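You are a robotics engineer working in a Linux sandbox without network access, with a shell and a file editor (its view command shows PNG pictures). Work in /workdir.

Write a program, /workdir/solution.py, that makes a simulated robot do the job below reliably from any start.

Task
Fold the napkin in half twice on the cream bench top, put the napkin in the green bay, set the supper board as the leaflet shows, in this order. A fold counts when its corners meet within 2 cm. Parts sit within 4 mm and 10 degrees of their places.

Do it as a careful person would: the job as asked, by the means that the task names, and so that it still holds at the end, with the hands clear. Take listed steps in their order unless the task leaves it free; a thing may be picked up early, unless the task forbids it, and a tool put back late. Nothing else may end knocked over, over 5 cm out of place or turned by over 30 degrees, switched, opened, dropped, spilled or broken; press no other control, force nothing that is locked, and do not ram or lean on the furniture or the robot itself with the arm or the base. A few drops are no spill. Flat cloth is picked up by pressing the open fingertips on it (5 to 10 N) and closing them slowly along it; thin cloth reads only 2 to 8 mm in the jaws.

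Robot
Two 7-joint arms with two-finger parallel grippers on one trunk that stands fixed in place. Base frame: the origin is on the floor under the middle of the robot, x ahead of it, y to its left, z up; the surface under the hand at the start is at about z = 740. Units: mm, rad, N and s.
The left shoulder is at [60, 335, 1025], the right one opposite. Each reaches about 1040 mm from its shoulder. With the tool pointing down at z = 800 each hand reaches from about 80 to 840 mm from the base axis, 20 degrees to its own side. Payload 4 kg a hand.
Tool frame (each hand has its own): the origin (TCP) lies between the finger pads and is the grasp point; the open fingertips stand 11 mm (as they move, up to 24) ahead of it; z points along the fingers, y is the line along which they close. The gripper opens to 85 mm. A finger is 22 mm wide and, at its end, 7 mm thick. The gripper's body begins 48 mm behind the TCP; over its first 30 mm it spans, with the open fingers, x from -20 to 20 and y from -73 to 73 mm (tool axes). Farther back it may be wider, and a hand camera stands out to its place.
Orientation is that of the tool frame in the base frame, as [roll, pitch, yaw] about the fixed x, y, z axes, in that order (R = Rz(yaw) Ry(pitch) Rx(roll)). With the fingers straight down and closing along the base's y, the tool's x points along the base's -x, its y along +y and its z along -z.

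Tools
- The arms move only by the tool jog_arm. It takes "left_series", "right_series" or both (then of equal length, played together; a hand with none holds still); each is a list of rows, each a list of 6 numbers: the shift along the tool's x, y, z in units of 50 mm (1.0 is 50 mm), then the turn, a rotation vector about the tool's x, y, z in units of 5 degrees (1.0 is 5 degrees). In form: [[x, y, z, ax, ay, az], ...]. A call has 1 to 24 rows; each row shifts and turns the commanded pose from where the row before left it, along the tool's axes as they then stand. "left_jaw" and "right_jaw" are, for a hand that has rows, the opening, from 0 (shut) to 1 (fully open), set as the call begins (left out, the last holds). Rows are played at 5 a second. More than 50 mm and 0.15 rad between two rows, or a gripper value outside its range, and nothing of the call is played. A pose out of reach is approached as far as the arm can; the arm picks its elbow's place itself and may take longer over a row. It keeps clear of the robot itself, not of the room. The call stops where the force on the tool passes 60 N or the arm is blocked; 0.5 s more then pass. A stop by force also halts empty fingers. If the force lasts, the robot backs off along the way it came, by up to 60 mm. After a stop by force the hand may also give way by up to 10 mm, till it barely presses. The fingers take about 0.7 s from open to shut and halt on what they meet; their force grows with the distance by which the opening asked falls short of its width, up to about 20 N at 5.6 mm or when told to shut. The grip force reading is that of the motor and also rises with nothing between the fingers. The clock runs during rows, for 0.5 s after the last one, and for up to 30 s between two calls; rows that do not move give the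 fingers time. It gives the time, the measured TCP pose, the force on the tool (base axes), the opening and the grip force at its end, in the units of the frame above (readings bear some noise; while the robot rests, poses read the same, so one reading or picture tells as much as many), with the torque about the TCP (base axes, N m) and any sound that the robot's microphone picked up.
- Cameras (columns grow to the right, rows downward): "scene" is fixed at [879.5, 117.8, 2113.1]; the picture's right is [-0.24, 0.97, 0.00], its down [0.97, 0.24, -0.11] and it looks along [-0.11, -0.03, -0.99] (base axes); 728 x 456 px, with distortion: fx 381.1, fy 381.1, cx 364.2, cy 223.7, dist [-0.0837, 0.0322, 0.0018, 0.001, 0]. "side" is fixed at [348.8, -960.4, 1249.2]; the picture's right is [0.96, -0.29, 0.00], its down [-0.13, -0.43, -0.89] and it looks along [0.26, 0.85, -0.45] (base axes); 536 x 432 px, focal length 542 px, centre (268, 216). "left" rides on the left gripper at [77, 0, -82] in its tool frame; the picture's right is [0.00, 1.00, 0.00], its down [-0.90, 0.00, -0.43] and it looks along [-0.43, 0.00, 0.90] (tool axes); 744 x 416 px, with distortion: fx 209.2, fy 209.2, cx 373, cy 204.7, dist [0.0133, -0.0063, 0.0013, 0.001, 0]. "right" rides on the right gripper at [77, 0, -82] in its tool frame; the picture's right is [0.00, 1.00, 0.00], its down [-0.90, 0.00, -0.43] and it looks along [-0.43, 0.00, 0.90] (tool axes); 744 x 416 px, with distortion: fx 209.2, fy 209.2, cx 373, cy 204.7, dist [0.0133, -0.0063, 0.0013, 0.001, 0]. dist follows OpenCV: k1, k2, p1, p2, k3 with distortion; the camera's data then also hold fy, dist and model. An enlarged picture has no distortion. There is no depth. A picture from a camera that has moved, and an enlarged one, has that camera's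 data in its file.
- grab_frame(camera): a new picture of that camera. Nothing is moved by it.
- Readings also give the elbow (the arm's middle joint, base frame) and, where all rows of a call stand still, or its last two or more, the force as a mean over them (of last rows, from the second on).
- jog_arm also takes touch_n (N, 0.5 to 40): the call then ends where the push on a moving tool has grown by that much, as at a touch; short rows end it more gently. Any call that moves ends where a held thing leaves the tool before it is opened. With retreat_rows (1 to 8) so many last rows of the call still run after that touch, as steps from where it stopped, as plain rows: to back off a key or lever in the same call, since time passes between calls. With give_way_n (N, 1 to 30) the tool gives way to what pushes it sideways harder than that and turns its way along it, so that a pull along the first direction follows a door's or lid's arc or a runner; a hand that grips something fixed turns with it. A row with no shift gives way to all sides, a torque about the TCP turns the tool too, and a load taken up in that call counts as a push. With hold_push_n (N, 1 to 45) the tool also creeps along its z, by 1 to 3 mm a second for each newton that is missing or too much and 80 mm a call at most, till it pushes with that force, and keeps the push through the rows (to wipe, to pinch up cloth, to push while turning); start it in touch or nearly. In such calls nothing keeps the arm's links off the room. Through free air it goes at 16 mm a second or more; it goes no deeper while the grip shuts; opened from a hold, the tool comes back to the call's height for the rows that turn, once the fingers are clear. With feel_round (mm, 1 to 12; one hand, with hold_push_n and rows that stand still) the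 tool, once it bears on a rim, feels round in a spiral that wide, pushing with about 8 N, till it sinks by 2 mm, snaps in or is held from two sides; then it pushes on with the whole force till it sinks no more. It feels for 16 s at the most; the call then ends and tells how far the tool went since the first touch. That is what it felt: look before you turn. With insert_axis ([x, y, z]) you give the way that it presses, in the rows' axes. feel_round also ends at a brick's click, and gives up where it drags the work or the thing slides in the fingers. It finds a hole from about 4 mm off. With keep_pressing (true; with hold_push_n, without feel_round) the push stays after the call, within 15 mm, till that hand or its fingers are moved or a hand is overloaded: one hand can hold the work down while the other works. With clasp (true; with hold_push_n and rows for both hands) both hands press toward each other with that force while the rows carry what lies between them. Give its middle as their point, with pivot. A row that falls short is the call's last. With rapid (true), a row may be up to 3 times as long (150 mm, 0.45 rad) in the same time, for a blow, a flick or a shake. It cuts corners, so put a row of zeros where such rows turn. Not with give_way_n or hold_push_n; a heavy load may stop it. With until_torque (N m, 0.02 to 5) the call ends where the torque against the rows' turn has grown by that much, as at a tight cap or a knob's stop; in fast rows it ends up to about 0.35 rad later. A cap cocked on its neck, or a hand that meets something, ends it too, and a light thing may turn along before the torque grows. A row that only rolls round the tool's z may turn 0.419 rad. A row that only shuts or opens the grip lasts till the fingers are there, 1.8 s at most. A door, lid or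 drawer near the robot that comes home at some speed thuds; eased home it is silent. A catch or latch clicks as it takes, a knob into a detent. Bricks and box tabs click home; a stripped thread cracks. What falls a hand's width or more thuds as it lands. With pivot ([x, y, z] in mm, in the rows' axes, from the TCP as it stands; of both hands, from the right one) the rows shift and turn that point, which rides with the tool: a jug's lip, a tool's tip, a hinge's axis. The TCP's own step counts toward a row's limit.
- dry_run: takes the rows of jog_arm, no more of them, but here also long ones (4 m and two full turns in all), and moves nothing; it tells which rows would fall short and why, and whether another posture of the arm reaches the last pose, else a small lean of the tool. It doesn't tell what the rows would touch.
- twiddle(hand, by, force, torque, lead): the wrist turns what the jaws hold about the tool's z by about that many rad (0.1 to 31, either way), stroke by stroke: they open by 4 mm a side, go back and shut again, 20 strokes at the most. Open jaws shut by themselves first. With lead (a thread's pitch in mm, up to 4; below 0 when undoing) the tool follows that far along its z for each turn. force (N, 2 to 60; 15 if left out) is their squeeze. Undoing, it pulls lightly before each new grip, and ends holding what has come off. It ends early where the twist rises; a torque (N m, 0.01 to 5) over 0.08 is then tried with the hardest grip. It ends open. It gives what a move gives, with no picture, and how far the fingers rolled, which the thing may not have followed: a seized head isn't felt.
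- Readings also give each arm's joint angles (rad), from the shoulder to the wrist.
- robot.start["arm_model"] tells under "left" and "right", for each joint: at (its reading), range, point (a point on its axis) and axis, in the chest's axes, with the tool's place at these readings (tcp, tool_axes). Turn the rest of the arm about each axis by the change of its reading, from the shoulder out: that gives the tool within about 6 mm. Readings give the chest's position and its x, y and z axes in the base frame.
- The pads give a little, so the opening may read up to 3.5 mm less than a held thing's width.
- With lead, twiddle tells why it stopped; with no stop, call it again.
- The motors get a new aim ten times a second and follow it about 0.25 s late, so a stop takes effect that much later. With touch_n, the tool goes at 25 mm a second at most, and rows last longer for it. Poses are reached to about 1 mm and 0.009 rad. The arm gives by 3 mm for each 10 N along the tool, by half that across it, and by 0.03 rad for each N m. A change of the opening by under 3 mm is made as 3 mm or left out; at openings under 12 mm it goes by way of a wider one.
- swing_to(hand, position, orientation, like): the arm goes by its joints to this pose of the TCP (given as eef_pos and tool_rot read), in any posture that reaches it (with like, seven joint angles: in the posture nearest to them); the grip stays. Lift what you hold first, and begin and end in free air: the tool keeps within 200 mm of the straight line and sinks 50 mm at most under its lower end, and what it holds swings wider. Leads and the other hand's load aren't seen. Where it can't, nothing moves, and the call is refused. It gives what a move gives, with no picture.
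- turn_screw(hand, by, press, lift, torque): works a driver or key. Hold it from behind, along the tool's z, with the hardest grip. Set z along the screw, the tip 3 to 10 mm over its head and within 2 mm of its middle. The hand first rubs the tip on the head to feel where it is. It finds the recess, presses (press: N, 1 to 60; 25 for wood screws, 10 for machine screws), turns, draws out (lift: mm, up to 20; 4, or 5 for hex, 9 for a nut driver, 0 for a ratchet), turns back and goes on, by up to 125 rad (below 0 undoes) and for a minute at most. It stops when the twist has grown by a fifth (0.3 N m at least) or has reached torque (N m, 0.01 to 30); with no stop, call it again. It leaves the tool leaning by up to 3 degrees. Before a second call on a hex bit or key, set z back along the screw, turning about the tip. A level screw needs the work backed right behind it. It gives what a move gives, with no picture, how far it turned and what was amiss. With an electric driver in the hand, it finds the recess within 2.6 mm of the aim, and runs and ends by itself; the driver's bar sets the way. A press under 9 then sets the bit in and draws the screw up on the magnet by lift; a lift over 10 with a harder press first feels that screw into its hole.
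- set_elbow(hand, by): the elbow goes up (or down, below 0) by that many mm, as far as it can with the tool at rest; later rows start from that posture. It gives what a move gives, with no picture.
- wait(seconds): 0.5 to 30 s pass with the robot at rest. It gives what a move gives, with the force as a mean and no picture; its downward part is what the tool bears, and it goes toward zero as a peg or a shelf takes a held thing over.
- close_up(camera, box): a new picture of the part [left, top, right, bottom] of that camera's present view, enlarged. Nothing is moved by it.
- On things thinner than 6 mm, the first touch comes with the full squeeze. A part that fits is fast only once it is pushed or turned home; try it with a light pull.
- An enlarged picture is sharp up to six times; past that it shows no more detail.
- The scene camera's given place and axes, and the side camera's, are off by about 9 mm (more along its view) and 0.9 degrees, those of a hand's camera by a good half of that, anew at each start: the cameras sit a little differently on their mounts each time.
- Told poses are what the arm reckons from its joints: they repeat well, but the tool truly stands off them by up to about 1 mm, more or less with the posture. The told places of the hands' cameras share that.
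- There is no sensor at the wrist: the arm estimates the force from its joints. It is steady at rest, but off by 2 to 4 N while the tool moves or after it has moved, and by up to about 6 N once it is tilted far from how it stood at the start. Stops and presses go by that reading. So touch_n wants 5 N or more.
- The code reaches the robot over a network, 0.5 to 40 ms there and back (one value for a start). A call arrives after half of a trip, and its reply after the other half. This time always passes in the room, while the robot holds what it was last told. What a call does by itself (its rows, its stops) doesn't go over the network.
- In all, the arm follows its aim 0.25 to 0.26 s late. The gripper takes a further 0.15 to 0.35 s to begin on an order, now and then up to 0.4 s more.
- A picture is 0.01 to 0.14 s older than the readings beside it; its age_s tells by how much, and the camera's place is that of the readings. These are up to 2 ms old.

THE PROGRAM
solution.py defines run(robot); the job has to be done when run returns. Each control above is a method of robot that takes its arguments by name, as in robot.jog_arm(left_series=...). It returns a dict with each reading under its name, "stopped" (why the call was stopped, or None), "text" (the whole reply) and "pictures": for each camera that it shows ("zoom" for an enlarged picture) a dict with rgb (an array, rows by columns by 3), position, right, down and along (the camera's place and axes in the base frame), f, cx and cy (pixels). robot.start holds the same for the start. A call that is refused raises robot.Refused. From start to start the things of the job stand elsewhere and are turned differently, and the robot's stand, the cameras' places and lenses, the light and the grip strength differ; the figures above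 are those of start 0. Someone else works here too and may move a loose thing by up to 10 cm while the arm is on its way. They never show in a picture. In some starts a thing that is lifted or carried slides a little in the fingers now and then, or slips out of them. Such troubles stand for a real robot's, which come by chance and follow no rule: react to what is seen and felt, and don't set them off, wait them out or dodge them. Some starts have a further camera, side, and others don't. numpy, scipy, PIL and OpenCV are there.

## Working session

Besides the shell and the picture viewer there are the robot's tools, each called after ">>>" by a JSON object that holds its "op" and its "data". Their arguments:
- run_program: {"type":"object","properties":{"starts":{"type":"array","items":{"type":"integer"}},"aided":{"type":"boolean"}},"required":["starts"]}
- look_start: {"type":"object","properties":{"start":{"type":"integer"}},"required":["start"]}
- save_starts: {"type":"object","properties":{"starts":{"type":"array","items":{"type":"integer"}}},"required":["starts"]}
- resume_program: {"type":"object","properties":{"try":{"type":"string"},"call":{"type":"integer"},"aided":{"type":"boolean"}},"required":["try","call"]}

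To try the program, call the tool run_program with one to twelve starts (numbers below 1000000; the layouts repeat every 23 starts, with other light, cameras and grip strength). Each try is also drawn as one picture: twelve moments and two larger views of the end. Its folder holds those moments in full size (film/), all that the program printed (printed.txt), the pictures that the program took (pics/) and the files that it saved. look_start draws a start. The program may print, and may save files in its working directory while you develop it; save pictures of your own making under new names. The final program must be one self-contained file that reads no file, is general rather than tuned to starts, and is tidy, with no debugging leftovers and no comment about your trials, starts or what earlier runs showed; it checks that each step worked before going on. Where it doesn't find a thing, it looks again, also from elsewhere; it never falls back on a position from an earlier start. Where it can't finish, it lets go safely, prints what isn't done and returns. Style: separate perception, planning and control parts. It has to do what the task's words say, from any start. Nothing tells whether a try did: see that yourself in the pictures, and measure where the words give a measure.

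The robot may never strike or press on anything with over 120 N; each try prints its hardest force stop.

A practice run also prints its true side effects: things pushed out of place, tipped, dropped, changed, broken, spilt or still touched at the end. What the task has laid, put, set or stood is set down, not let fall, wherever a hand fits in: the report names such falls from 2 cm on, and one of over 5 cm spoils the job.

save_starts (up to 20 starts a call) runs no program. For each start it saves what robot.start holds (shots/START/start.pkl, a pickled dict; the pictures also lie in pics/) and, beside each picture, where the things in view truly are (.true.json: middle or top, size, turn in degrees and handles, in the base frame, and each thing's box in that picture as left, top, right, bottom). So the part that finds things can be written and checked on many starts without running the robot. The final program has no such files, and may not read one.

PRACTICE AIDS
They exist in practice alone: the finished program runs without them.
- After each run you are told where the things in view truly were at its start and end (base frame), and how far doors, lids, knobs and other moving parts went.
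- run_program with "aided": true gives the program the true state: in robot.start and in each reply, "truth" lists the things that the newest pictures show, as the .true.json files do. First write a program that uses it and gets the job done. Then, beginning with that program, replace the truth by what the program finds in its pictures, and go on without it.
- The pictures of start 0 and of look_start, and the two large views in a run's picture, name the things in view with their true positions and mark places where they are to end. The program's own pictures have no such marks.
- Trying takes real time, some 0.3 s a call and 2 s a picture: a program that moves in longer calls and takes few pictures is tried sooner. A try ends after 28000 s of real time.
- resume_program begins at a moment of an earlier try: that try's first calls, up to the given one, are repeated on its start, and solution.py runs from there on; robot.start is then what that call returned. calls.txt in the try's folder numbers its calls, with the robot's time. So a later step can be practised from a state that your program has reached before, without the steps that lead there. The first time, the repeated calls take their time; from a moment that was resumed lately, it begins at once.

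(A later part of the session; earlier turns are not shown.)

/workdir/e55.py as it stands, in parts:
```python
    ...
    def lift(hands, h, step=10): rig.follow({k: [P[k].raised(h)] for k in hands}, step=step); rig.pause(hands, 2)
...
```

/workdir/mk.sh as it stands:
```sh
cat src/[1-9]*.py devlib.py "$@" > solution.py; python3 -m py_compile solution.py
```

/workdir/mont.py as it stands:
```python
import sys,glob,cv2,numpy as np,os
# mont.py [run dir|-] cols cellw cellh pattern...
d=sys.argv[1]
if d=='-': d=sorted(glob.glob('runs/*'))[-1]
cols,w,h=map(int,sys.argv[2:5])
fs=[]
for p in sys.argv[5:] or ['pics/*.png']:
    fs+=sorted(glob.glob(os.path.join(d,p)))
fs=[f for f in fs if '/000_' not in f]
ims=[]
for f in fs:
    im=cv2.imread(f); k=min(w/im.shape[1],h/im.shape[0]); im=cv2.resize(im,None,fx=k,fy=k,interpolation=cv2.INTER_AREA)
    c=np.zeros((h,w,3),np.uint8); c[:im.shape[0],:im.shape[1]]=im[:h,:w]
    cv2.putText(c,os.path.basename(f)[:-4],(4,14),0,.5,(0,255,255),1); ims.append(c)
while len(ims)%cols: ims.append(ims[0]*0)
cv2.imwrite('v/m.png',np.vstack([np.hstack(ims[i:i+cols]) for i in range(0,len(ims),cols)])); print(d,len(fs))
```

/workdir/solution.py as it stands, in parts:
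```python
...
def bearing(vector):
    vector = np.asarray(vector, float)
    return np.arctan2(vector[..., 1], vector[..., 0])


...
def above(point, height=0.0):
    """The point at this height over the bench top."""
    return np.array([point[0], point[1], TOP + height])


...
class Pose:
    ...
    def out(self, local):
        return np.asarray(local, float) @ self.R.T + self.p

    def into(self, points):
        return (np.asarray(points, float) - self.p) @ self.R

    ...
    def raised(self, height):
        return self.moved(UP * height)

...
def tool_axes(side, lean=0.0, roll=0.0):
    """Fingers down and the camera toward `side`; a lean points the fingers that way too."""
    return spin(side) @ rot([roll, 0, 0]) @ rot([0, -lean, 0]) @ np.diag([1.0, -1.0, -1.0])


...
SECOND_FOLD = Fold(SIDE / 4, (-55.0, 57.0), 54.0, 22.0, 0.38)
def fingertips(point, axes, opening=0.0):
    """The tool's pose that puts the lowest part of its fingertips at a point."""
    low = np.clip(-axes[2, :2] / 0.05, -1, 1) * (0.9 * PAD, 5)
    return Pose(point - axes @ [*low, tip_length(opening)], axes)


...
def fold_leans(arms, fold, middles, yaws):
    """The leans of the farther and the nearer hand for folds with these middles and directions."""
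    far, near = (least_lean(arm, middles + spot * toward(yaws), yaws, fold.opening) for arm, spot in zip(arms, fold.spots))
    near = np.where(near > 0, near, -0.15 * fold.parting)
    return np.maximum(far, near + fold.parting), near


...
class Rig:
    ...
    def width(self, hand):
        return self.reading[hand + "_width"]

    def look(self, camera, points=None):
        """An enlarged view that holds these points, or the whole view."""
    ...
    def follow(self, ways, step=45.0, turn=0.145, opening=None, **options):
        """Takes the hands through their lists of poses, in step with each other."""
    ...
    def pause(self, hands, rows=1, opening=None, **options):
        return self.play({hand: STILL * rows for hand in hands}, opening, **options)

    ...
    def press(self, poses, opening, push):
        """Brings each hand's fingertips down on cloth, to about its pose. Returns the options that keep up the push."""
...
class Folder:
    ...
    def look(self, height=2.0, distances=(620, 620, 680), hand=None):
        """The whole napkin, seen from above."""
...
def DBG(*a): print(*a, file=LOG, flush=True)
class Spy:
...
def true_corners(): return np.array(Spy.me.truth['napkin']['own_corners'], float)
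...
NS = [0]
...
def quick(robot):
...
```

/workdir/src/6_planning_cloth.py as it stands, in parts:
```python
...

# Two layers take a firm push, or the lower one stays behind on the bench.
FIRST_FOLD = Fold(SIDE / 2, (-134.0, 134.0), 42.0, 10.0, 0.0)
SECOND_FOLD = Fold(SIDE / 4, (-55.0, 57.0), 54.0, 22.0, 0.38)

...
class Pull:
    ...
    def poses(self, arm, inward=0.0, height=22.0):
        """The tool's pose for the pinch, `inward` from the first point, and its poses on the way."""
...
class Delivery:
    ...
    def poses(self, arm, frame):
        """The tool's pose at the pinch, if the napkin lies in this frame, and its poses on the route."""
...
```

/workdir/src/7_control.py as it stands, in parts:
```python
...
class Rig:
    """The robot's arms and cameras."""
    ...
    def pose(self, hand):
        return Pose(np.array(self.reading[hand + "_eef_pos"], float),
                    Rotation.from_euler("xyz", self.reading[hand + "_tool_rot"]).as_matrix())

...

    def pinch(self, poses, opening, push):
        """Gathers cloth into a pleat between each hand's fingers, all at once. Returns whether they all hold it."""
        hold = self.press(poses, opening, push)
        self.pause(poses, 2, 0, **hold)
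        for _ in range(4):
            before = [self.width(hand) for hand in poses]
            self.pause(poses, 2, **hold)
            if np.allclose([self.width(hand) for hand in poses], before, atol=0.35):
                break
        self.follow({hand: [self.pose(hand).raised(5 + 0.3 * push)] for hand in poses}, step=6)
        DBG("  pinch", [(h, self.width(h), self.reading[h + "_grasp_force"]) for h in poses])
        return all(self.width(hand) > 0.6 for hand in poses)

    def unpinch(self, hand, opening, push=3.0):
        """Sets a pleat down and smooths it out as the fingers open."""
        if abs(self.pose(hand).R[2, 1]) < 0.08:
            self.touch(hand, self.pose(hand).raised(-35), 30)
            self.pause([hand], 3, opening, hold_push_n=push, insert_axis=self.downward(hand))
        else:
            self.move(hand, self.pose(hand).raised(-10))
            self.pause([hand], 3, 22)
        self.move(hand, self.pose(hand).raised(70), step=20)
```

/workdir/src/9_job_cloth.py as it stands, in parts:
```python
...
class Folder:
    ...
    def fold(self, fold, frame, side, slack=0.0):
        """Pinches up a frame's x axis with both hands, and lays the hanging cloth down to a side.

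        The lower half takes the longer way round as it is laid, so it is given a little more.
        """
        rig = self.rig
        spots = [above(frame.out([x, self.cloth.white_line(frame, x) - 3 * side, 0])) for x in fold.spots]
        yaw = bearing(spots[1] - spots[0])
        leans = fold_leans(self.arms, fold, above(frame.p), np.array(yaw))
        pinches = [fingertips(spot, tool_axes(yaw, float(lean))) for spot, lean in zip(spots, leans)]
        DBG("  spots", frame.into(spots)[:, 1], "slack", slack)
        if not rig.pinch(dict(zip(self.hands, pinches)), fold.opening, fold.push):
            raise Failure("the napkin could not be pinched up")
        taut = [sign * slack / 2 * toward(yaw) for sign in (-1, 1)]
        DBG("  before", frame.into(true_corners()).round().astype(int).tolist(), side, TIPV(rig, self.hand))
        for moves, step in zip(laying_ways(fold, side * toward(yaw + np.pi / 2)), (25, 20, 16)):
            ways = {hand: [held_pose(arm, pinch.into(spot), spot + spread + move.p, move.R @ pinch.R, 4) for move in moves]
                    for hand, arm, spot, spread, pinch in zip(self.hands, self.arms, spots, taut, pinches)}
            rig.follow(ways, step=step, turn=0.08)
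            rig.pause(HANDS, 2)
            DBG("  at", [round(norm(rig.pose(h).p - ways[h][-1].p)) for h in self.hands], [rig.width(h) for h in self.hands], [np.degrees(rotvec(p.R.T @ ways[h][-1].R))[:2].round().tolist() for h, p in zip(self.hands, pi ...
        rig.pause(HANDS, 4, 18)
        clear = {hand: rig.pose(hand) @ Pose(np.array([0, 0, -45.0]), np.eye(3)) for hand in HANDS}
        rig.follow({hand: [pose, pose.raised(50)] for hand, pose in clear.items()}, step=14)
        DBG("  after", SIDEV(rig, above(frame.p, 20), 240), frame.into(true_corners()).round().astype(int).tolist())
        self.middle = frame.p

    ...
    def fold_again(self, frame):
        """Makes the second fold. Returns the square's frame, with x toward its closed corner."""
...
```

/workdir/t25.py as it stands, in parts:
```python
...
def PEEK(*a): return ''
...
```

```bash
cd /workdir
cat > e64.py <<'E'
def run(robot):
    rig, f = quick(robot); C = true_corners(); cloth = f.look(5, (420, 540))
    frame = f.frame(cloth, bearing(C.mean(0) - cloth.middle), np.pi / 2); f.cloth = cloth
    DBG(frame.into(true_corners()).round().astype(int).tolist())
    for k, (opening, push, steps, xs) in enumerate(TRIALS):
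        fold = replace(SECOND_FOLD, opening=opening, spots=xs)
        spots = [above(frame.out([x, 0, 0])) for x in fold.spots]; yaw = frame.yaw
        leans = fold_leans(f.arms, fold, above(frame.p), np.array(yaw))
        P = dict(zip(f.hands, [fingertips(spot, tool_axes(yaw, float(lean))) for spot, lean in zip(spots, leans)]))
        hold = rig.press(P, opening, push)
        rig.look(f.hand); C0 = frame.into(true_corners())
        def W():
            v = rig.look(f.hand); cv2.imwrite('s%02d.png' % NS[0], v.rgb[..., ::-1].astype(np.uint8)); NS[0] += 1
            return [(rig.width(h), rig.reading[h + '_grasp_force'], rig.reading[h + '_ft_force'][2]) for h in P], (frame.into(true_corners()) - C0)[:, 1].round().astype(int).tolist()
        for a in steps: rig.pause(P, 2, opening - a, **hold)
        DBG(k, opening, push, steps, xs, 't', Spy.me.time, W())
        for a in (*steps[-2::-1], 0): rig.pause(P, 2, opening - a, **hold)
        DBG('   back', W())
        rig.follow({h: [P[h].raised(60)] for h in P}, step=20)
    f.look(5, (420, 540))
TRIALS = [(54, 10, (5, 10, 16, 24), (-55, 57)), (70, 10, (5, 10, 16, 24), (-55, 57)), (54, 15, (5, 10, 16, 24), (-55, 57)), (70, 10, (24,), (-55, 57)),
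          (70, 6, (5, 10, 16, 24), (-55, 57)), (70, 10, (5, 10, 16, 24), (-55, 45)), (82, 10, (5, 10, 16, 24), (-55, 57))]
E
sh mk.sh e64.py; python3 -c "import ast;ast.parse(open('solution.py').read())"
```

```text
(no output)
```

>>> {"op": "resume_program", "data": {"try": "056_start0", "call": 203, "aided": true}}

```text
start 0: the program ran to its end; ended at 557 s after 136 calls; force stops 0; side effects: none; picture: runs/064_start0/film.png
truly, at the start (base frame, mm): napkin middle [689.0, 391.0, 754.0], its own corners [[719.0, 417.0, 740.0], [767.0, 352.0, 741.0], [667.0, 270.0, 744.0], [620.0, 516.0, 741.0]], 35% lying open; cream bench top top [840.0, 130.0, 740.0], turned -90.0 degrees; green bay top [730.0, 60.0, 752.0], turned -90.0 degrees; milk bottle middle [681.0, -400.0, 786.0], turned -165.0 degrees; candle holder middle [556.0, 103.0, 757.0], turned 154.0 degrees; clementine middle [570.0, 15.0, 760.0], turned -110.0 degrees; mince pie middle [563.0, -109.0, 751.0], turned -1.0 degrees; mince pie middle [565.0, -211.0, 751.0], turned -168.0 degrees; candle middle [641.0, -319.0, 766.0], turned 61.0 degrees; candle ring middle [579.0, 197.0, 744.0], turned -71.0 degrees; carrot middle [768.0, -303.0, 749.0], turned 20.0 degrees; candle rest middle [555.0, -290.0, 748.0], turned -90.0 degrees; supper board middle [730.0, -40.0, 753.0], turned -90.0 degrees
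truly, at the end (base frame, mm): napkin middle [656.0, 354.0, 744.0], its own corners [[790.0, 264.0, 743.0], [786.0, 263.0, 741.0], [660.0, 513.0, 741.0], [661.0, 512.0, 752.0]], 45% lying open; cream bench top top [840.0, 130.0, 740.0], turned -90.0 degrees; green bay top [730.0, 60.0, 752.0], turned -90.0 degrees; milk bottle middle [681.0, -400.0, 786.0], turned -165.0 degrees; candle holder middle [556.0, 103.0, 757.0], turned 154.0 degrees; clementine middle [570.0, 15.0, 760.0], turned -110.0 degrees; mince pie middle [563.0, -109.0, 751.0], turned -1.0 degrees; mince pie middle [565.0, -211.0, 751.0], turned -168.0 degrees; candle middle [641.0, -319.0, 766.0], turned 61.0 degrees; candle ring middle [579.0, 197.0, 744.0], turned -71.0 degrees; carrot middle [768.0, -303.0, 749.0], turned 20.0 degrees
```

```bash
cd /workdir; grep -v press runs/064_start0/log.txt; python3 mont.py runs 4 460 258 '064*/s0[0-7].png' >/dev/null
```

```text
o00 t362 n8 0.46  box 148 306 | -45,129,4 -49,131,1 -214,396,3 -205,396,8 10:5 32:10
[[72, -160, -1], [70, -156, -4], [73, 156, -2], [80, 151, 3]]
0 54 10 (5, 10, 16, 24) (-55, 57) t 387.1 ([(26.5, 1.6, 9.6), (27.1, 1.8, 9.7)], [12, 11, -14, -15])
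   back ([(54.7, 1.0, 9.1), (54.1, 1.7, 9.1)], [3, 2, -8, -8])
1 70 10 (5, 10, 16, 24) (-55, 57) t 413.1 ([(45.3, 2.0, 9.6), (45.5, 2.1, 11.1)], [11, 11, -17, -17])
   back ([(71.3, 3.2, 10.0), (71.5, 2.1, 8.3)], [0, 1, -8, -6])
   STOP 45 row 4 (right hand): the held thing left the tool; the commanded pose is now the meas
2 54 15 (5, 10, 16, 24) (-55, 57) t 438.4 ([(28.1, 2.5, 13.0), (29.7, 3.3, 16.9)], [10, 9, -13, -15])
   back ([(56.8, 4.3, 15.3), (56.4, 4.0, 16.9)], [1, 1, -4, -4])
   STOP 63 row 4 (left hand): the held thing left the tool; the commanded pose is now the measu
3 70 10 (24,) (-55, 57) t 463.5 ([(43.9, 2.0, 10.2), (45.3, 2.9, 12.5)], [9, 10, -14, -15])
   back ([(71.5, 2.8, 6.2), (71.3, 1.5, 7.5)], [0, 0, -4, -2])
4 70 6 (5, 10, 16, 24) (-55, 57) t 482.0 ([(43.9, 0.0, 6.7), (45.5, 2.5, 8.8)], [9, 9, -10, -12])
   back ([(70.8, 1.2, 5.0), (70.4, 2.2, 6.2)], [-1, 0, -1, 0])
   STOP 93 row 3 (left hand): the held thing left the tool; the commanded pose is now the measu
5 70 10 (5, 10, 16, 24) (-55, 45) t 505.4 ([(45.5, 2.9, 10.4), (43.7, 2.7, 11.6)], [11, 11, -16, -18])
   back ([(72.0, 1.4, 9.0), (71.3, 1.8, 8.2)], [0, 0, -5, -5])
6 82 10 (5, 10, 16, 24) (-55, 57) t 536.8 ([(57.5, 0.7, 10.6), (55.7, 2.4, 12.9)], [10, 8, -16, -18])
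   back ([(84.0, 3.5, 7.1), (78.9, 0.0, 8.1)], [2, 0, -4, -4])
   STOP 129 row 4 (right hand): the held thing left the tool; the commanded pose is now the meas
o01 t557 n136 0.42  box 147 282 | -50,134,3 -54,133,1 -180,383,1 -179,382,12 10:5 32:11
```

View /workdir/v/m.png

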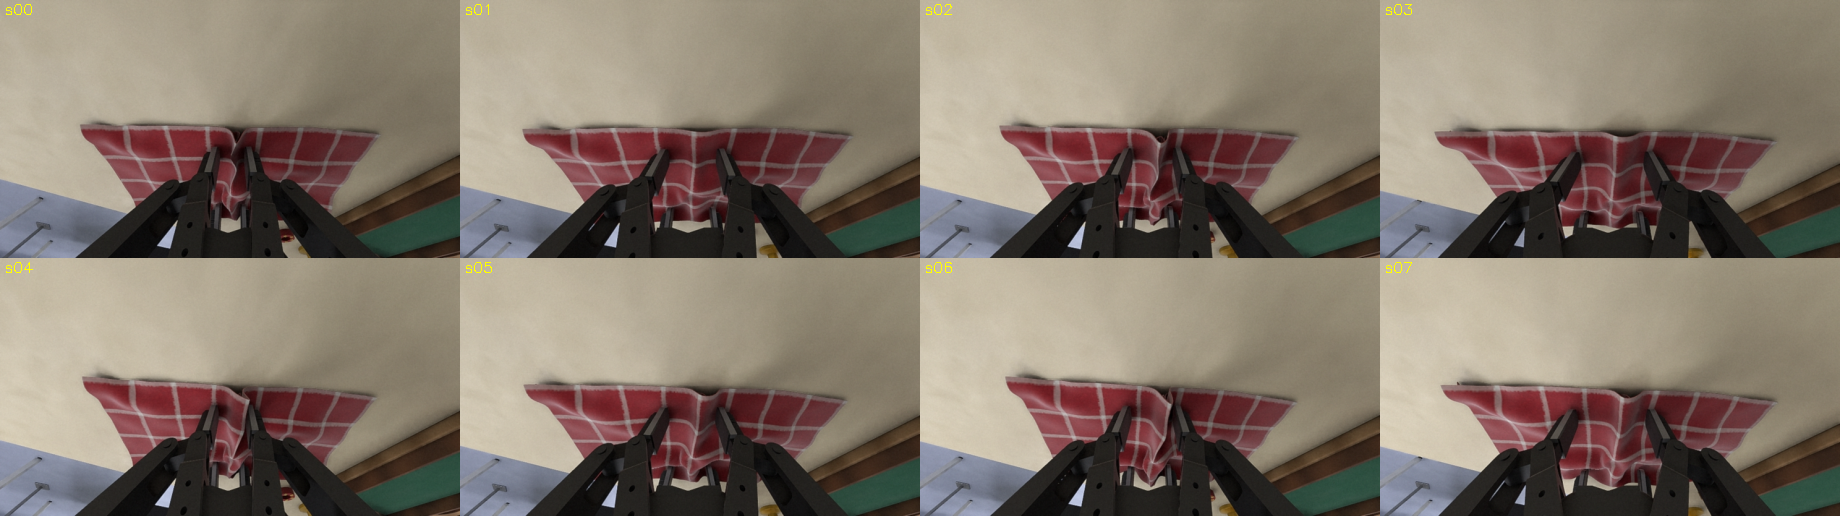

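```bash
cd /workdir; python3 - <<'E'
import re
s=open('src/7_control.py').read()
old=s[s.index('    def pinch(self, poses'):s.index('    def unpinch(')]
new='''    def pinch(self, poses, opening, push, pace=np.inf):
        """Gathers cloth into a pleat between each hand's fingers, all at once. Returns whether they all hold it.

        The fingers close by steps of `pace`; a lower layer follows only if these are small.
        """
        hold = self.press(poses, opening, push)
        while opening - pace > 9:
            opening -= pace
            self.pause(poses, 1, opening, **hold)
            DBG("    ", opening, [self.width(h) for h in poses], PEEK(self, list(poses)[-1], None))
        self.pause(poses, 2, 0, **hold)
        for _ in range(4):
            before = [self.width(hand) for hand in poses]
            self.pause(poses, 2, **hold)
            if np.allclose([self.width(hand) for hand in poses], before, atol=0.35):
                break
        self.follow({hand: [self.pose(hand).raised(5 + 0.3 * push)] for hand in poses}, step=6)
        DBG("  pinch", [(h, self.width(h), self.reading[h + "_grasp_force"]) for h in poses])
        return all(self.width(hand) > 0.6 for hand in poses)

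'''
s=s.replace(old,new); open('src/7_control.py','w').write(s)
s=open('src/9_job_cloth.py').read()
s=s.replace("fold.opening, fold.push):","fold.opening, fold.push, 7.0):"); open('src/9_job_cloth.py','w').write(s)
s=open('src/6_planning_cloth.py').read()
s=s.replace("54.0, 22.0, 0.38)","54.0, 10.0, 0.38)").replace("# Two layers take a firm push, or the lower one stays behind on the bench.\n",""); open('src/6_planning_cloth.py','w').write(s)
E
cat e62.py; sh mk.sh e62.py
```

```text
def run(robot):
    rig, f = quick(robot); C = true_corners(); cloth = f.look(5, (420, 540))
    f.fold_again(f.frame(cloth, bearing(C.mean(0) - cloth.middle), np.pi / 2))
```

>>> {"op": "resume_program", "data": {"try": "056_start0", "call": 203, "aided": true}}

```text
start 0: the program ran to its end; ended at 427 s after 48 calls; force stops 0; side effects: none; picture: runs/065_start0/film.png
truly, at the start (base frame, mm): napkin middle [689.0, 391.0, 754.0], its own corners [[719.0, 417.0, 740.0], [767.0, 352.0, 741.0], [667.0, 270.0, 744.0], [620.0, 516.0, 741.0]], 35% lying open; cream bench top top [840.0, 130.0, 740.0], turned -90.0 degrees; green bay top [730.0, 60.0, 752.0], turned -90.0 degrees; milk bottle middle [681.0, -400.0, 786.0], turned -165.0 degrees; candle holder middle [556.0, 103.0, 757.0], turned 154.0 degrees; clementine middle [570.0, 15.0, 760.0], turned -110.0 degrees; mince pie middle [563.0, -109.0, 751.0], turned -1.0 degrees; mince pie middle [565.0, -211.0, 751.0], turned -168.0 degrees; candle middle [641.0, -319.0, 766.0], turned 61.0 degrees; candle ring middle [579.0, 197.0, 744.0], turned -71.0 degrees; carrot middle [768.0, -303.0, 749.0], turned 20.0 degrees; candle rest middle [555.0, -290.0, 748.0], turned -90.0 degrees; supper board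 middle [730.0, -40.0, 753.0], turned -90.0 degrees
truly, at the end (base frame, mm): napkin middle [660.0, 333.0, 745.0], its own corners [[701.0, 428.0, 741.0], [666.0, 441.0, 741.0], [681.0, 435.0, 746.0], [680.0, 436.0, 753.0]], 27% lying open; cream bench top top [840.0, 130.0, 740.0], turned -90.0 degrees; green bay top [730.0, 60.0, 752.0], turned -90.0 degrees; milk bottle middle [681.0, -400.0, 786.0], turned -165.0 degrees; candle holder middle [556.0, 103.0, 757.0], turned 154.0 degrees; clementine middle [570.0, 15.0, 760.0], turned -110.0 degrees; mince pie middle [563.0, -109.0, 751.0], turned -1.0 degrees; mince pie middle [565.0, -211.0, 751.0], turned -168.0 degrees; candle middle [641.0, -319.0, 766.0], turned 61.0 degrees; candle ring middle [579.0, 197.0, 744.0], turned -71.0 degrees; carrot middle [768.0, -303.0, 749.0], turned 20.0 degrees
```

```bash
cd /workdir; cat runs/065_start0/log.txt; python3 mont.py runs 4 460 300 '065*/s*.png' '065*/o01.png' >/dev/null
```

```text
o00 t362 n8 0.46  box 148 306 | -45,129,4 -49,131,1 -214,396,3 -205,396,8 10:5 32:10
  berth [-191.6  225.1] 32 shift 0 turn 0 [28.6 -3.3] -0.2
  spots [4.5 1.6] slack 0.0
   press -0.55 [(array([ 3.5,  2.6, -1.9]), [-4.7, 0.0, 8.6], 29), (array([ 0. ,  0.4, -2.7]), [-2.3, 0.7, 9.7], 3)]
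     47.0 [45.3, 50.4] s00 z 3 1 3 6 10:5 32:10
     40.0 [37.3, 40.0] s01 z 3 1 3 6 10:5 32:10
     33.0 [31.5, 31.3] s02 z 3 1 3 6 10:5 32:10
     26.0 [24.4, 23.9] s03 z 3 1 3 6 10:6 32:10
     19.0 [17.2, 19.1] s04 z 3 1 2 7 10:6 32:12
     12.0 [8.1, 10.8] s05 z 3 1 2 6 10:5 32:11
  pinch [('right', 7.1, 1.9), ('left', 3.7, 3.3)]
  before [[85, -126, -1], [73, -136, -4], [80, 123, -4], [84, 114, 3]] -1 s06  z 4 1 1 8 10:16 32:12
  at [3, 1] [2.3, 3.7] [[5.0, 2.0], [0.0, 0.0]] s07  z 30 10 27 28 10:29 20:13 21:20 30:37 31:38 32:27 [[83, -15, 25], [62, -10, 5], [73, -6, 22], [75, 21, 23]]
  at [1, 1] [2.3, 3.7] [[28.0, 5.0], [0.0, 0.0]] s08  z 30 10 28 29 10:30 20:20 21:18 30:34 31:31 32:22 [[87, 174, 25], [65, 179, 5], [68, 181, 23], [69, 203, 24]]
  at [2, 1] [2.3, 3.7] [[35.0, -0.0], [13.0, 3.0]] s09  z 1 1 6 13 10:37 20:22 21:17 30:25 31:19 32:7 [[83, 33, -4], [61, 63, -4], [70, 50, 1], [70, 51, 8]]
  after s10  z 1 1 6 13 10:37 20:22 21:17 30:25 31:19 32:7 [[83, 33, -4], [61, 63, -4], [70, 50, 1], [70, 51, 8]]
o01 t427 n48 0.24  box 155 155 | -139,298,1 -174,311,1 -159,305,6 -160,306,13 10:37 20:22 21:17 30:25 31:19 32:7
```

View /workdir/v/m.png

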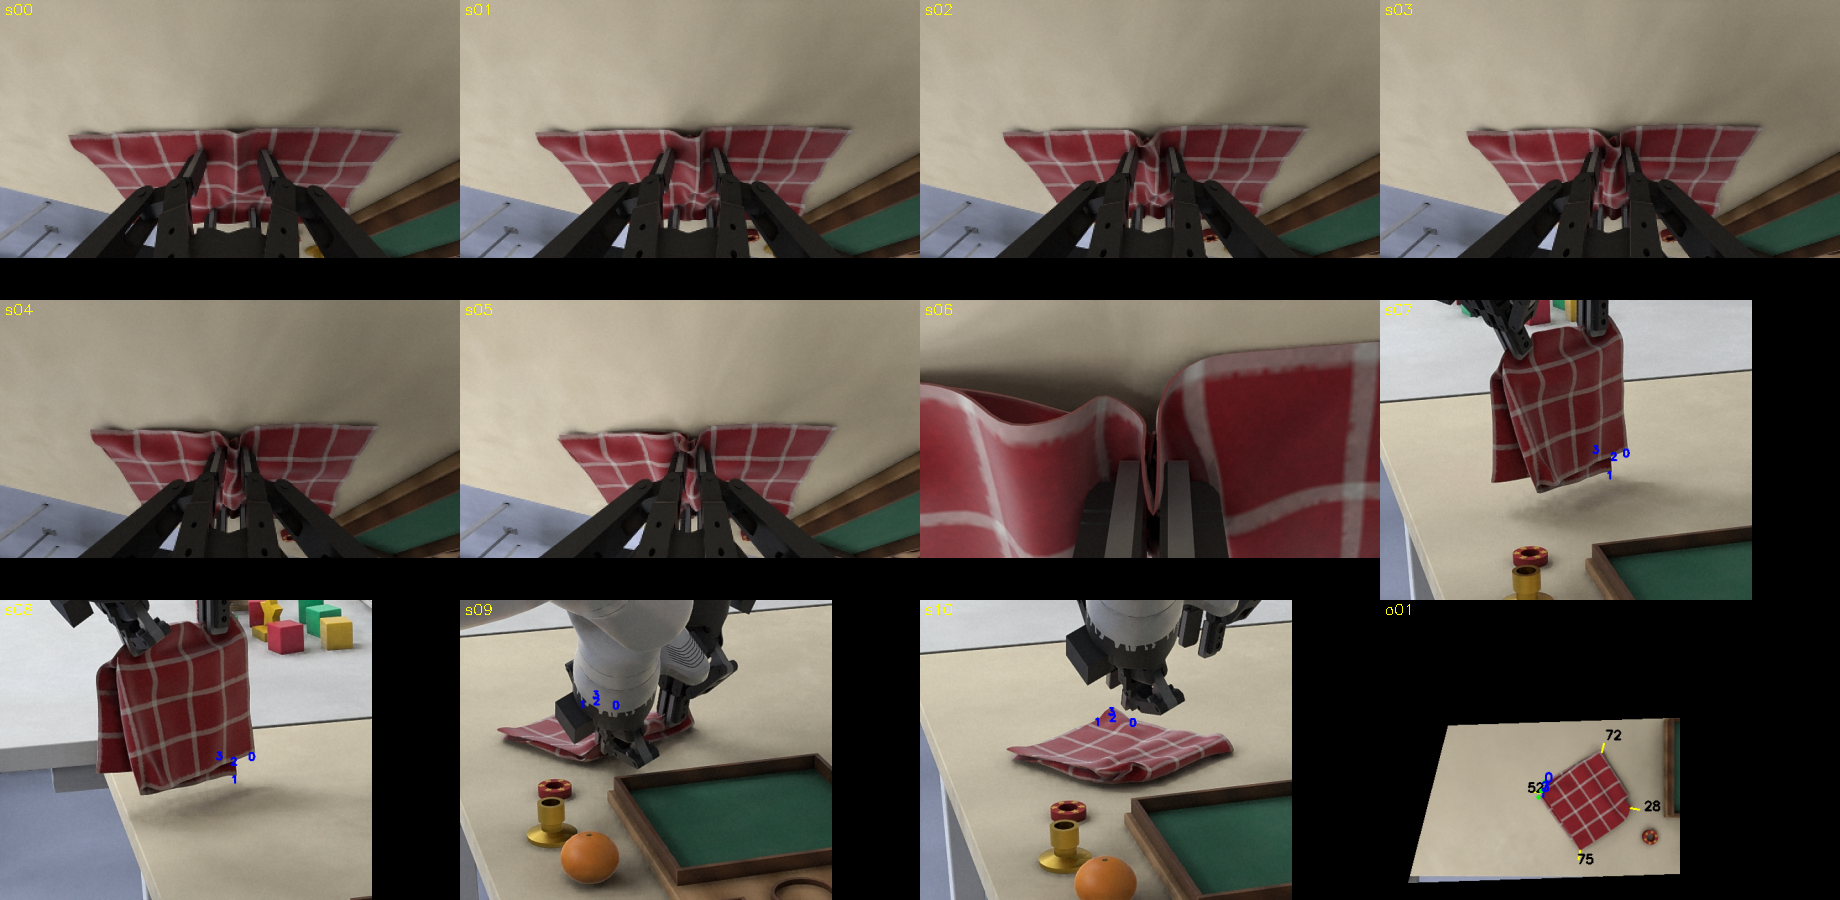

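```bash
cd /workdir
(cat e62.py; echo "SECOND_FOLD = replace(SECOND_FOLD, opening=74.0)") > ex.py; sh mk.sh ex.py
```

```text
(no output)
```

>>> {"op": "resume_program", "data": {"try": "056_start0", "call": 203, "aided": true}}

```text
start 0: the program ran to its end; ended at 428 s after 56 calls; force stops 0; side effects: none; picture: runs/066_start0/film.png
truly, at the start (base frame, mm): napkin middle [689.0, 391.0, 754.0], its own corners [[719.0, 417.0, 740.0], [767.0, 352.0, 741.0], [667.0, 270.0, 744.0], [620.0, 516.0, 741.0]], 35% lying open; cream bench top top [840.0, 130.0, 740.0], turned -90.0 degrees; green bay top [730.0, 60.0, 752.0], turned -90.0 degrees; milk bottle middle [681.0, -400.0, 786.0], turned -165.0 degrees; candle holder middle [556.0, 103.0, 757.0], turned 154.0 degrees; clementine middle [570.0, 15.0, 760.0], turned -110.0 degrees; mince pie middle [563.0, -109.0, 751.0], turned -1.0 degrees; mince pie middle [565.0, -211.0, 751.0], turned -168.0 degrees; candle middle [641.0, -319.0, 766.0], turned 61.0 degrees; candle ring middle [579.0, 197.0, 744.0], turned -71.0 degrees; carrot middle [768.0, -303.0, 749.0], turned 20.0 degrees; candle rest middle [555.0, -290.0, 748.0], turned -90.0 degrees; supper board middle [730.0, -40.0, 753.0], turned -90.0 degrees
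truly, at the end (base frame, mm): napkin middle [669.0, 329.0, 746.0], its own corners [[727.0, 417.0, 741.0], [693.0, 434.0, 741.0], [688.0, 430.0, 746.0], [691.0, 428.0, 752.0]], 26% lying open; cream bench top top [840.0, 130.0, 740.0], turned -90.0 degrees; green bay top [730.0, 60.0, 752.0], turned -90.0 degrees; milk bottle middle [681.0, -400.0, 786.0], turned -165.0 degrees; candle holder middle [556.0, 103.0, 757.0], turned 154.0 degrees; clementine middle [570.0, 15.0, 760.0], turned -110.0 degrees; mince pie middle [563.0, -109.0, 751.0], turned -1.0 degrees; mince pie middle [565.0, -211.0, 751.0], turned -168.0 degrees; candle middle [641.0, -319.0, 766.0], turned 61.0 degrees; candle ring middle [579.0, 197.0, 744.0], turned -71.0 degrees; carrot middle [768.0, -303.0, 749.0], turned 20.0 degrees
```

```bash
cd /workdir; tail -n +3 runs/066_start0/log.txt; python3 mont.py runs 3 560 330 '066*/s0[89].png' '066*/s1*.png' '066*/o01.png' >/dev/null
```

```text
  spots [4.5 1.6] slack 0.0
   press 0.75 [(array([ 2.8,  1.7, -7.3]), [-0.9, 1.6, 8.3], 29), (array([ 0.9, -0.3, -8.3]), [-2.2, 0.5, 11.7], 3)]
     67.0 [68.3, 65.5] s00 z 4 1 4 7 10:6 32:10
     60.0 [52.0, 58.9] s01 z 3 1 3 7 10:5 32:11
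     53.0 [53.1, 51.3] s02 z 4 1 4 7 10:6 32:10
     46.0 [43.2, 45.5] s03 z 4 1 3 7 10:5 32:11
     39.0 [37.5, 37.3] s04 z 4 1 4 7 10:6 32:10
     32.0 [28.8, 30.4] s05 z 3 1 3 7 10:4 32:10
     25.0 [23.9, 22.3] s06 z 3 1 3 6 10:5 32:10
     18.0 [14.7, 15.6] s07 z 3 1 1 6 10:5 32:9
     11.0 [9.9, 10.3] s08 z 3 1 2 5 10:5 32:10
  pinch [('right', 3.2, 20.2), ('left', 3.7, 19.4)]
  before [[79, -119, 0], [73, -123, -4], [79, 125, -4], [87, 115, 0]] -1 s09  z 5 1 1 5 10:9 32:13
  at [5, 2] [2.8, 3.2] [[5.0, 1.0], [0.0, 0.0]] s10  z 31 17 20 28 10:19 20:24 21:10 30:36 31:32 32:23 [[91, -14, 26], [79, -11, 12], [74, -3, 15], [77, 19, 23]]
  at [1, 0] [2.8, 3.2] [[28.0, 5.0], [0.0, 0.0]] s11  z 33 19 23 30 10:21 20:29 21:14 30:34 31:25 32:13 [[95, 174, 28], [81, 181, 14], [75, 193, 18], [77, 203, 25]]
  at [1, 2] [2.8, 3.2] [[35.0, 0.0], [13.0, 3.0]] s12  z 1 1 6 11 10:38 20:41 21:8 30:39 31:12 32:6 [[100, 10, -4], [80, 43, -4], [74, 42, 1], [75, 39, 6]]
  after s13  z 1 1 6 12 10:38 20:41 21:8 30:39 31:13 32:7 [[100, 10, -4], [80, 43, -4], [74, 42, 1], [75, 39, 7]]
o01 t427 n56 0.24  box 149 157 | -113,287,1 -147,304,1 -152,300,6 -149,298,12 10:38 20:41 21:8 30:39 31:13 32:7
```

View /workdir/v/m.png

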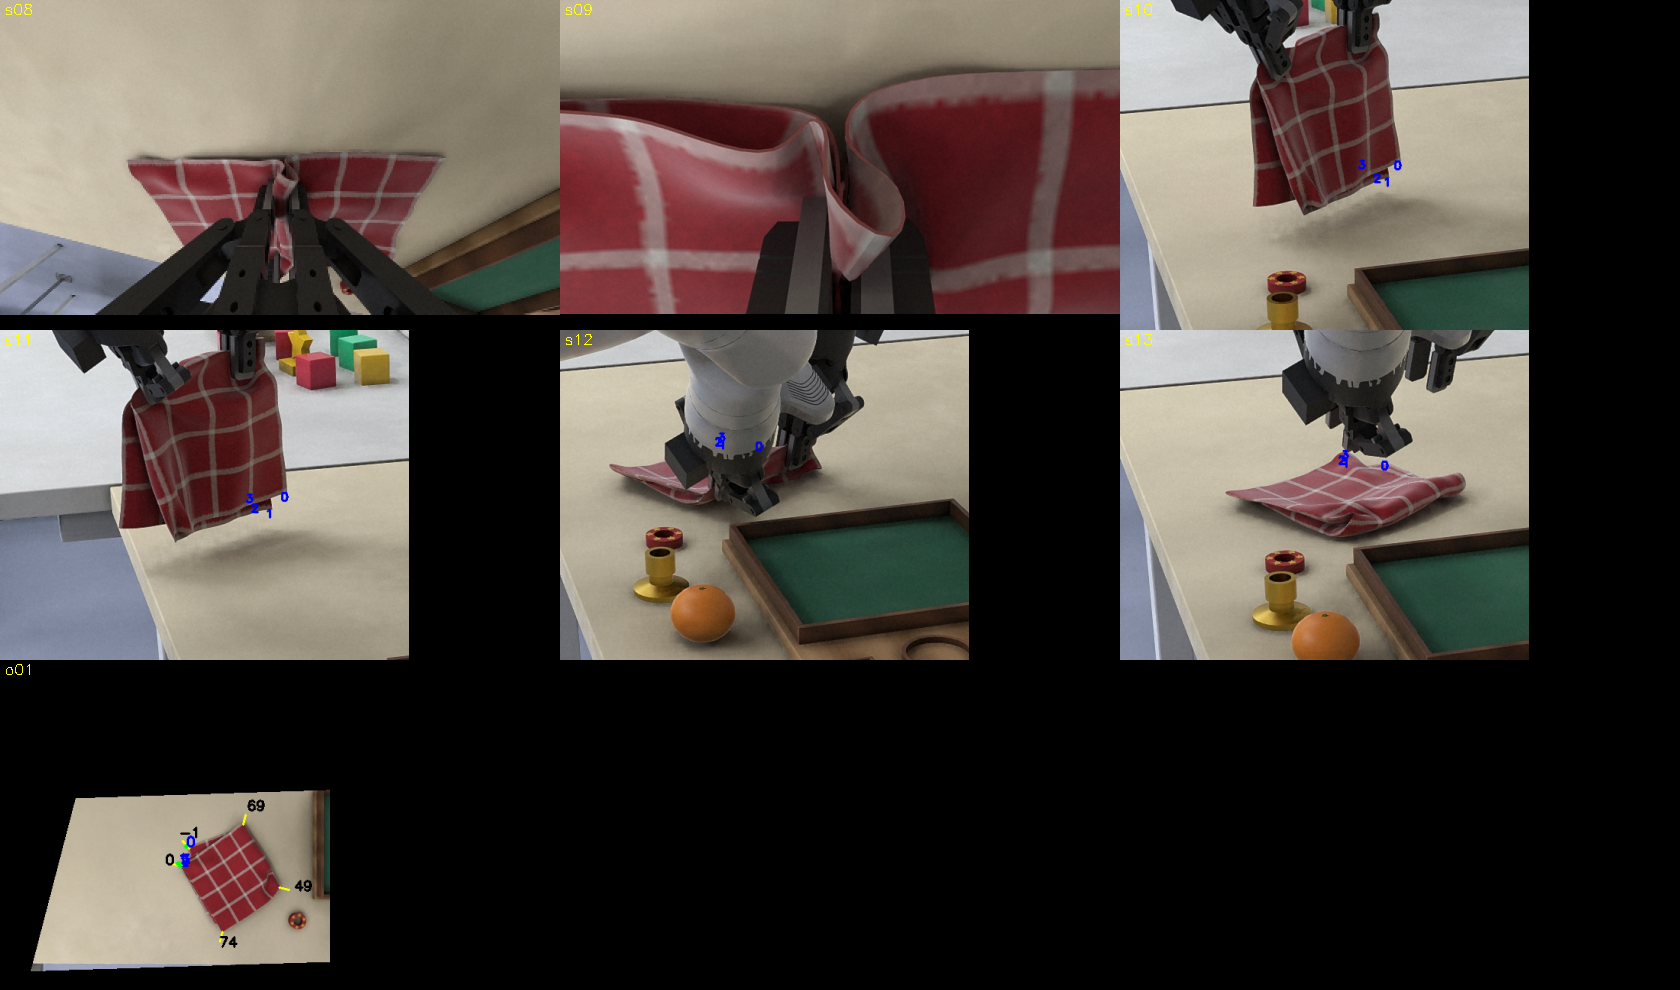

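```bash
cd /workdir
cat > e67.py <<'E'
def pinch2(self, poses, opening, push, pace=np.inf):
    hold = self.press(poses, opening, push); hand = list(poses)[-1]
    self.look(hand); C0 = true_corners(); axis = poses[hand].R[:, 1]
    def W(tag): self.look(hand); DBG('   ', tag, [self.width(h) for h in poses], [self.reading[h + '_ft_force'][2] for h in poses], ((true_corners() - C0) @ axis).round().astype(int).tolist())
    while opening - pace > LAST:
        opening -= pace
        self.pause(poses, 1, opening, **hold)
    W('stage')
    if RAISE:
        self.follow({h: [self.pose(h).raised(RAISE)] for h in poses}, step=3); hold = {}; W('raised')
    if MORE:
        hold['hold_push_n'] = MORE; self.pause(poses, 6, **hold); W('more')
    self.pause(poses, 2, 0, **hold)
    for _ in range(6):
        before = [self.width(h) for h in poses]
        self.pause(poses, 3, **hold)
        if np.allclose([self.width(h) for h in poses], before, atol=0.35) and max(before) < 6: break
    W('shut')
    self.follow({h: [self.pose(h).raised(8)] for h in poses}, step=6)
    W('up')
    return True
Rig.pinch = pinch2
def run(robot):
    rig, f = quick(robot); C = true_corners(); cloth = f.look(5, (420, 540))
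    f.fold_again(f.frame(cloth, bearing(C.mean(0) - cloth.middle), np.pi / 2))
E
cat > lx.sh <<'E'
tail -n +4 runs/$1*/log.txt | grep -v press | sed -e 's/  */ /g' -e 's/, /,/g' | cut -c1-190
E
(cat e67.py; echo "SECOND_FOLD = replace(SECOND_FOLD, opening=74.0); LAST=12; RAISE=6; MORE=0") > ex.py; sh mk.sh ex.py
```

```text
(no output)
```

>>> {"op": "resume_program", "data": {"try": "056_start0", "call": 203, "aided": true}}

```text
start 0: the program ran to its end; ended at 436 s after 56 calls; force stops 0; side effects: none; picture: runs/067_start0/film.png
truly, at the start (base frame, mm): napkin middle [689.0, 391.0, 754.0], its own corners [[719.0, 417.0, 740.0], [767.0, 352.0, 741.0], [667.0, 270.0, 744.0], [620.0, 516.0, 741.0]], 35% lying open; cream bench top top [840.0, 130.0, 740.0], turned -90.0 degrees; green bay top [730.0, 60.0, 752.0], turned -90.0 degrees; milk bottle middle [681.0, -400.0, 786.0], turned -165.0 degrees; candle holder middle [556.0, 103.0, 757.0], turned 154.0 degrees; clementine middle [570.0, 15.0, 760.0], turned -110.0 degrees; mince pie middle [563.0, -109.0, 751.0], turned -1.0 degrees; mince pie middle [565.0, -211.0, 751.0], turned -168.0 degrees; candle middle [641.0, -319.0, 766.0], turned 61.0 degrees; candle ring middle [579.0, 197.0, 744.0], turned -71.0 degrees; carrot middle [768.0, -303.0, 749.0], turned 20.0 degrees; candle rest middle [555.0, -290.0, 748.0], turned -90.0 degrees; supper board middle [730.0, -40.0, 753.0], turned -90.0 degrees
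truly, at the end (base frame, mm): napkin middle [630.0, 328.0, 749.0], its own corners [[691.0, 435.0, 741.0], [589.0, 365.0, 741.0], [528.0, 405.0, 741.0], [695.0, 431.0, 747.0]], 33% lying open; cream bench top top [840.0, 130.0, 740.0], turned -90.0 degrees; green bay top [730.0, 60.0, 752.0], turned -90.0 degrees; milk bottle middle [681.0, -400.0, 786.0], turned -165.0 degrees; candle holder middle [556.0, 103.0, 757.0], turned 154.0 degrees; clementine middle [570.0, 15.0, 760.0], turned -110.0 degrees; mince pie middle [563.0, -109.0, 751.0], turned -1.0 degrees; mince pie middle [565.0, -211.0, 751.0], turned -168.0 degrees; candle middle [641.0, -319.0, 766.0], turned 61.0 degrees; candle ring middle [579.0, 197.0, 744.0], turned -71.0 degrees; carrot middle [768.0, -303.0, 749.0], turned 20.0 degrees
```

```bash
cd /workdir; sh lx.sh 067; (cat e67.py; echo "SECOND_FOLD = replace(SECOND_FOLD, opening=74.0); LAST=16; RAISE=0; MORE=24") > ex.py; sh mk.sh ex.py
```

```text
 stage [17.7,16.3] [10.1,10.7] [-30,-30,29,29]
 raised [16.8,16.3] [5.1,4.3] [-29,-29,29,30]
 shut [8.5,8.7] [6.2,4.1] [-32,-29,31,31]
 up [8.1,7.6] [1.7,-0.2] [-34,-30,30,33]
 before [[77,-126,-1],[73,-126,-4],[78,127,-2],[86,118,1]] -1 s00 z 4 1 3 6 10:5 32:12
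 at [1,1] [8.1,7.6] [[5.0,1.0],[0.0,0.0]] s01 z 20 1 1 31 10:70 21:76 30:21 31:74 [[83,-8,15],[19,-31,-4],[3,43,-4],[75,8,26]]
 at [0,1] [8.1,7.6] [[28.0,5.0],[0.0,0.0]] s02 z 19 5 1 30 21:73 30:27 [[89,174,14],[-30,105,0],[0,172,-4],[81,197,25]]
 at [1,1] [2.8,7.6] [[35.0,-0.0],[13.0,3.0]] s03 z 1 1 1 6 21:72 30:8 [[79,44,-4],[-45,40,-4],[-74,106,-4],[80,38,1]]
 after s04 z 1 1 1 7 21:73 30:8 [[79,44,-4],[-45,40,-4],[-75,106,-4],[80,39,2]]
o01 t436 n56 0.30 box 177 189 | -149,305,1 -251,235,1 -312,275,1 -145,301,7 21:73 30:8
```

>>> {"op": "resume_program", "data": {"try": "056_start0", "call": 203, "aided": true}}

```text
start 0: the program ran to its end; ended at 439 s after 56 calls; force stops 0; side effects: none; picture: runs/068_start0/film.png
truly, at the start (base frame, mm): napkin middle [689.0, 391.0, 754.0], its own corners [[719.0, 417.0, 740.0], [767.0, 352.0, 741.0], [667.0, 270.0, 744.0], [620.0, 516.0, 741.0]], 35% lying open; cream bench top top [840.0, 130.0, 740.0], turned -90.0 degrees; green bay top [730.0, 60.0, 752.0], turned -90.0 degrees; milk bottle middle [681.0, -400.0, 786.0], turned -165.0 degrees; candle holder middle [556.0, 103.0, 757.0], turned 154.0 degrees; clementine middle [570.0, 15.0, 760.0], turned -110.0 degrees; mince pie middle [563.0, -109.0, 751.0], turned -1.0 degrees; mince pie middle [565.0, -211.0, 751.0], turned -168.0 degrees; candle middle [641.0, -319.0, 766.0], turned 61.0 degrees; candle ring middle [579.0, 197.0, 744.0], turned -71.0 degrees; carrot middle [768.0, -303.0, 749.0], turned 20.0 degrees; candle rest middle [555.0, -290.0, 748.0], turned -90.0 degrees; supper board middle [730.0, -40.0, 753.0], turned -90.0 degrees
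truly, at the end (base frame, mm): napkin middle [656.0, 330.0, 746.0], its own corners [[698.0, 431.0, 741.0], [638.0, 435.0, 741.0], [611.0, 423.0, 745.0], [707.0, 421.0, 746.0]], 28% lying open; cream bench top top [840.0, 130.0, 740.0], turned -90.0 degrees; green bay top [730.0, 60.0, 752.0], turned -90.0 degrees; milk bottle middle [681.0, -400.0, 786.0], turned -165.0 degrees; candle holder middle [556.0, 103.0, 757.0], turned 154.0 degrees; clementine middle [570.0, 15.0, 760.0], turned -110.0 degrees; mince pie middle [563.0, -109.0, 751.0], turned -1.0 degrees; mince pie middle [565.0, -211.0, 751.0], turned -168.0 degrees; candle middle [641.0, -319.0, 766.0], turned 61.0 degrees; candle ring middle [579.0, 197.0, 744.0], turned -71.0 degrees; carrot middle [768.0, -303.0, 749.0], turned 20.0 degrees
```

```bash
cd /workdir; sh lx.sh 068
```

```text
 stage [22.1,15.6] [9.8,11.4] [-28,-27,33,33]
 more [15.2,16.1] [23.5,25.5] [-27,-27,32,33]
 shut [7.1,9.9] [23.8,26.0] [-30,-27,32,33]
 up [7.1,9.7] [17.8,15.0] [-30,-27,32,33]
 before [[77,-130,-2],[73,-129,-4],[79,126,-1],[85,120,2]] -1 s00 z 3 1 4 7 10:5 32:10
 at [17,12] [3.2,9.7] [[5.0,1.0],[0.0,0.0]] s01 z 5 1 1 17 10:32 20:59 21:68 30:57 31:78 32:32 [[75,-25,0],[48,-42,-4],[47,26,-4],[75,30,12]]
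 at [1,1] [2.8,9.7] [[28.0,5.0],[0.0,0.0]] s02 z 14 1 1 27 10:50 20:56 21:31 30:42 31:76 32:63 [[77,166,9],[33,147,-4],[23,177,-4],[72,206,22]]
 at [1,1] [2.8,2.1] [[35.0,-0.0],[13.0,3.0]] s03 z 1 1 5 3 10:60 21:30 30:14 31:71 [[83,37,-4],[34,73,-4],[5,77,0],[86,23,-2]]
 after s04 z 1 1 5 6 10:60 21:30 30:14 31:71 [[83,37,-4],[34,73,-4],[5,77,0],[85,24,1]]
o01 t439 n56 0.26 box 159 173 | -142,301,1 -202,305,1 -229,293,5 -133,291,6 10:60 21:30 30:14 31:71
```

```bash
cd /workdir
python3 - <<'E'
s=open('e67.py').read()
a=s.index("    self.pause(poses, 2, 0, **hold)\n"); b=s.index("    W('shut')")
s=s[:a]+'''    def G(tag): DBG('     ', tag, round(Spy.me.time, 1), [(self.width(h), self.reading[h + '_grasp_force']) for h in poses])
    for tag, jaw, kw in SEQ:
        self.pause(poses, 2, jaw, **(hold if kw else {})); G(tag)
        if max(self.width(h) for h in poses) < 4.5 and min(self.reading[h + '_grasp_force'] for h in poses) > 12: break
'''+s[b:]
open('e69.py','w').write(s)
E
(cat e69.py; echo "SECOND_FOLD = replace(SECOND_FOLD, opening=74.0); LAST=16; RAISE=0; MORE=0
SEQ=[('shut',0,1)]+[('wait',None,1)]*3+[('again',0,1)]*3+[('plain',0,0)]*3+[('3',3,0),('0',0,0),('0',0,0),('12',12,0),('0',0,0),('0',0,0),('0',0,0)]") > ex.py; sh mk.sh ex.py
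```

```text
(no output)
```

>>> {"op": "resume_program", "data": {"try": "056_start0", "call": 203, "aided": true}}

```text
start 0: the program ran to its end; ended at 453 s after 64 calls; force stops 0; side effects: none; picture: runs/069_start0/film.png
truly, at the start (base frame, mm): napkin middle [689.0, 391.0, 754.0], its own corners [[719.0, 417.0, 740.0], [767.0, 352.0, 741.0], [667.0, 270.0, 744.0], [620.0, 516.0, 741.0]], 35% lying open; cream bench top top [840.0, 130.0, 740.0], turned -90.0 degrees; green bay top [730.0, 60.0, 752.0], turned -90.0 degrees; milk bottle middle [681.0, -400.0, 786.0], turned -165.0 degrees; candle holder middle [556.0, 103.0, 757.0], turned 154.0 degrees; clementine middle [570.0, 15.0, 760.0], turned -110.0 degrees; mince pie middle [563.0, -109.0, 751.0], turned -1.0 degrees; mince pie middle [565.0, -211.0, 751.0], turned -168.0 degrees; candle middle [641.0, -319.0, 766.0], turned 61.0 degrees; candle ring middle [579.0, 197.0, 744.0], turned -71.0 degrees; carrot middle [768.0, -303.0, 749.0], turned 20.0 degrees; candle rest middle [555.0, -290.0, 748.0], turned -90.0 degrees; supper board middle [730.0, -40.0, 753.0], turned -90.0 degrees
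truly, at the end (base frame, mm): napkin middle [652.0, 331.0, 745.0], its own corners [[691.0, 433.0, 741.0], [628.0, 395.0, 741.0], [628.0, 440.0, 741.0], [694.0, 428.0, 746.0]], 29% lying open; cream bench top top [840.0, 130.0, 740.0], turned -90.0 degrees; green bay top [730.0, 60.0, 752.0], turned -90.0 degrees; milk bottle middle [681.0, -400.0, 786.0], turned -165.0 degrees; candle holder middle [556.0, 103.0, 757.0], turned 154.0 degrees; clementine middle [570.0, 15.0, 760.0], turned -110.0 degrees; mince pie middle [563.0, -109.0, 751.0], turned -1.0 degrees; mince pie middle [565.0, -211.0, 751.0], turned -168.0 degrees; candle middle [641.0, -319.0, 766.0], turned 61.0 degrees; candle ring middle [579.0, 197.0, 744.0], turned -71.0 degrees; carrot middle [768.0, -303.0, 749.0], turned 20.0 degrees
```

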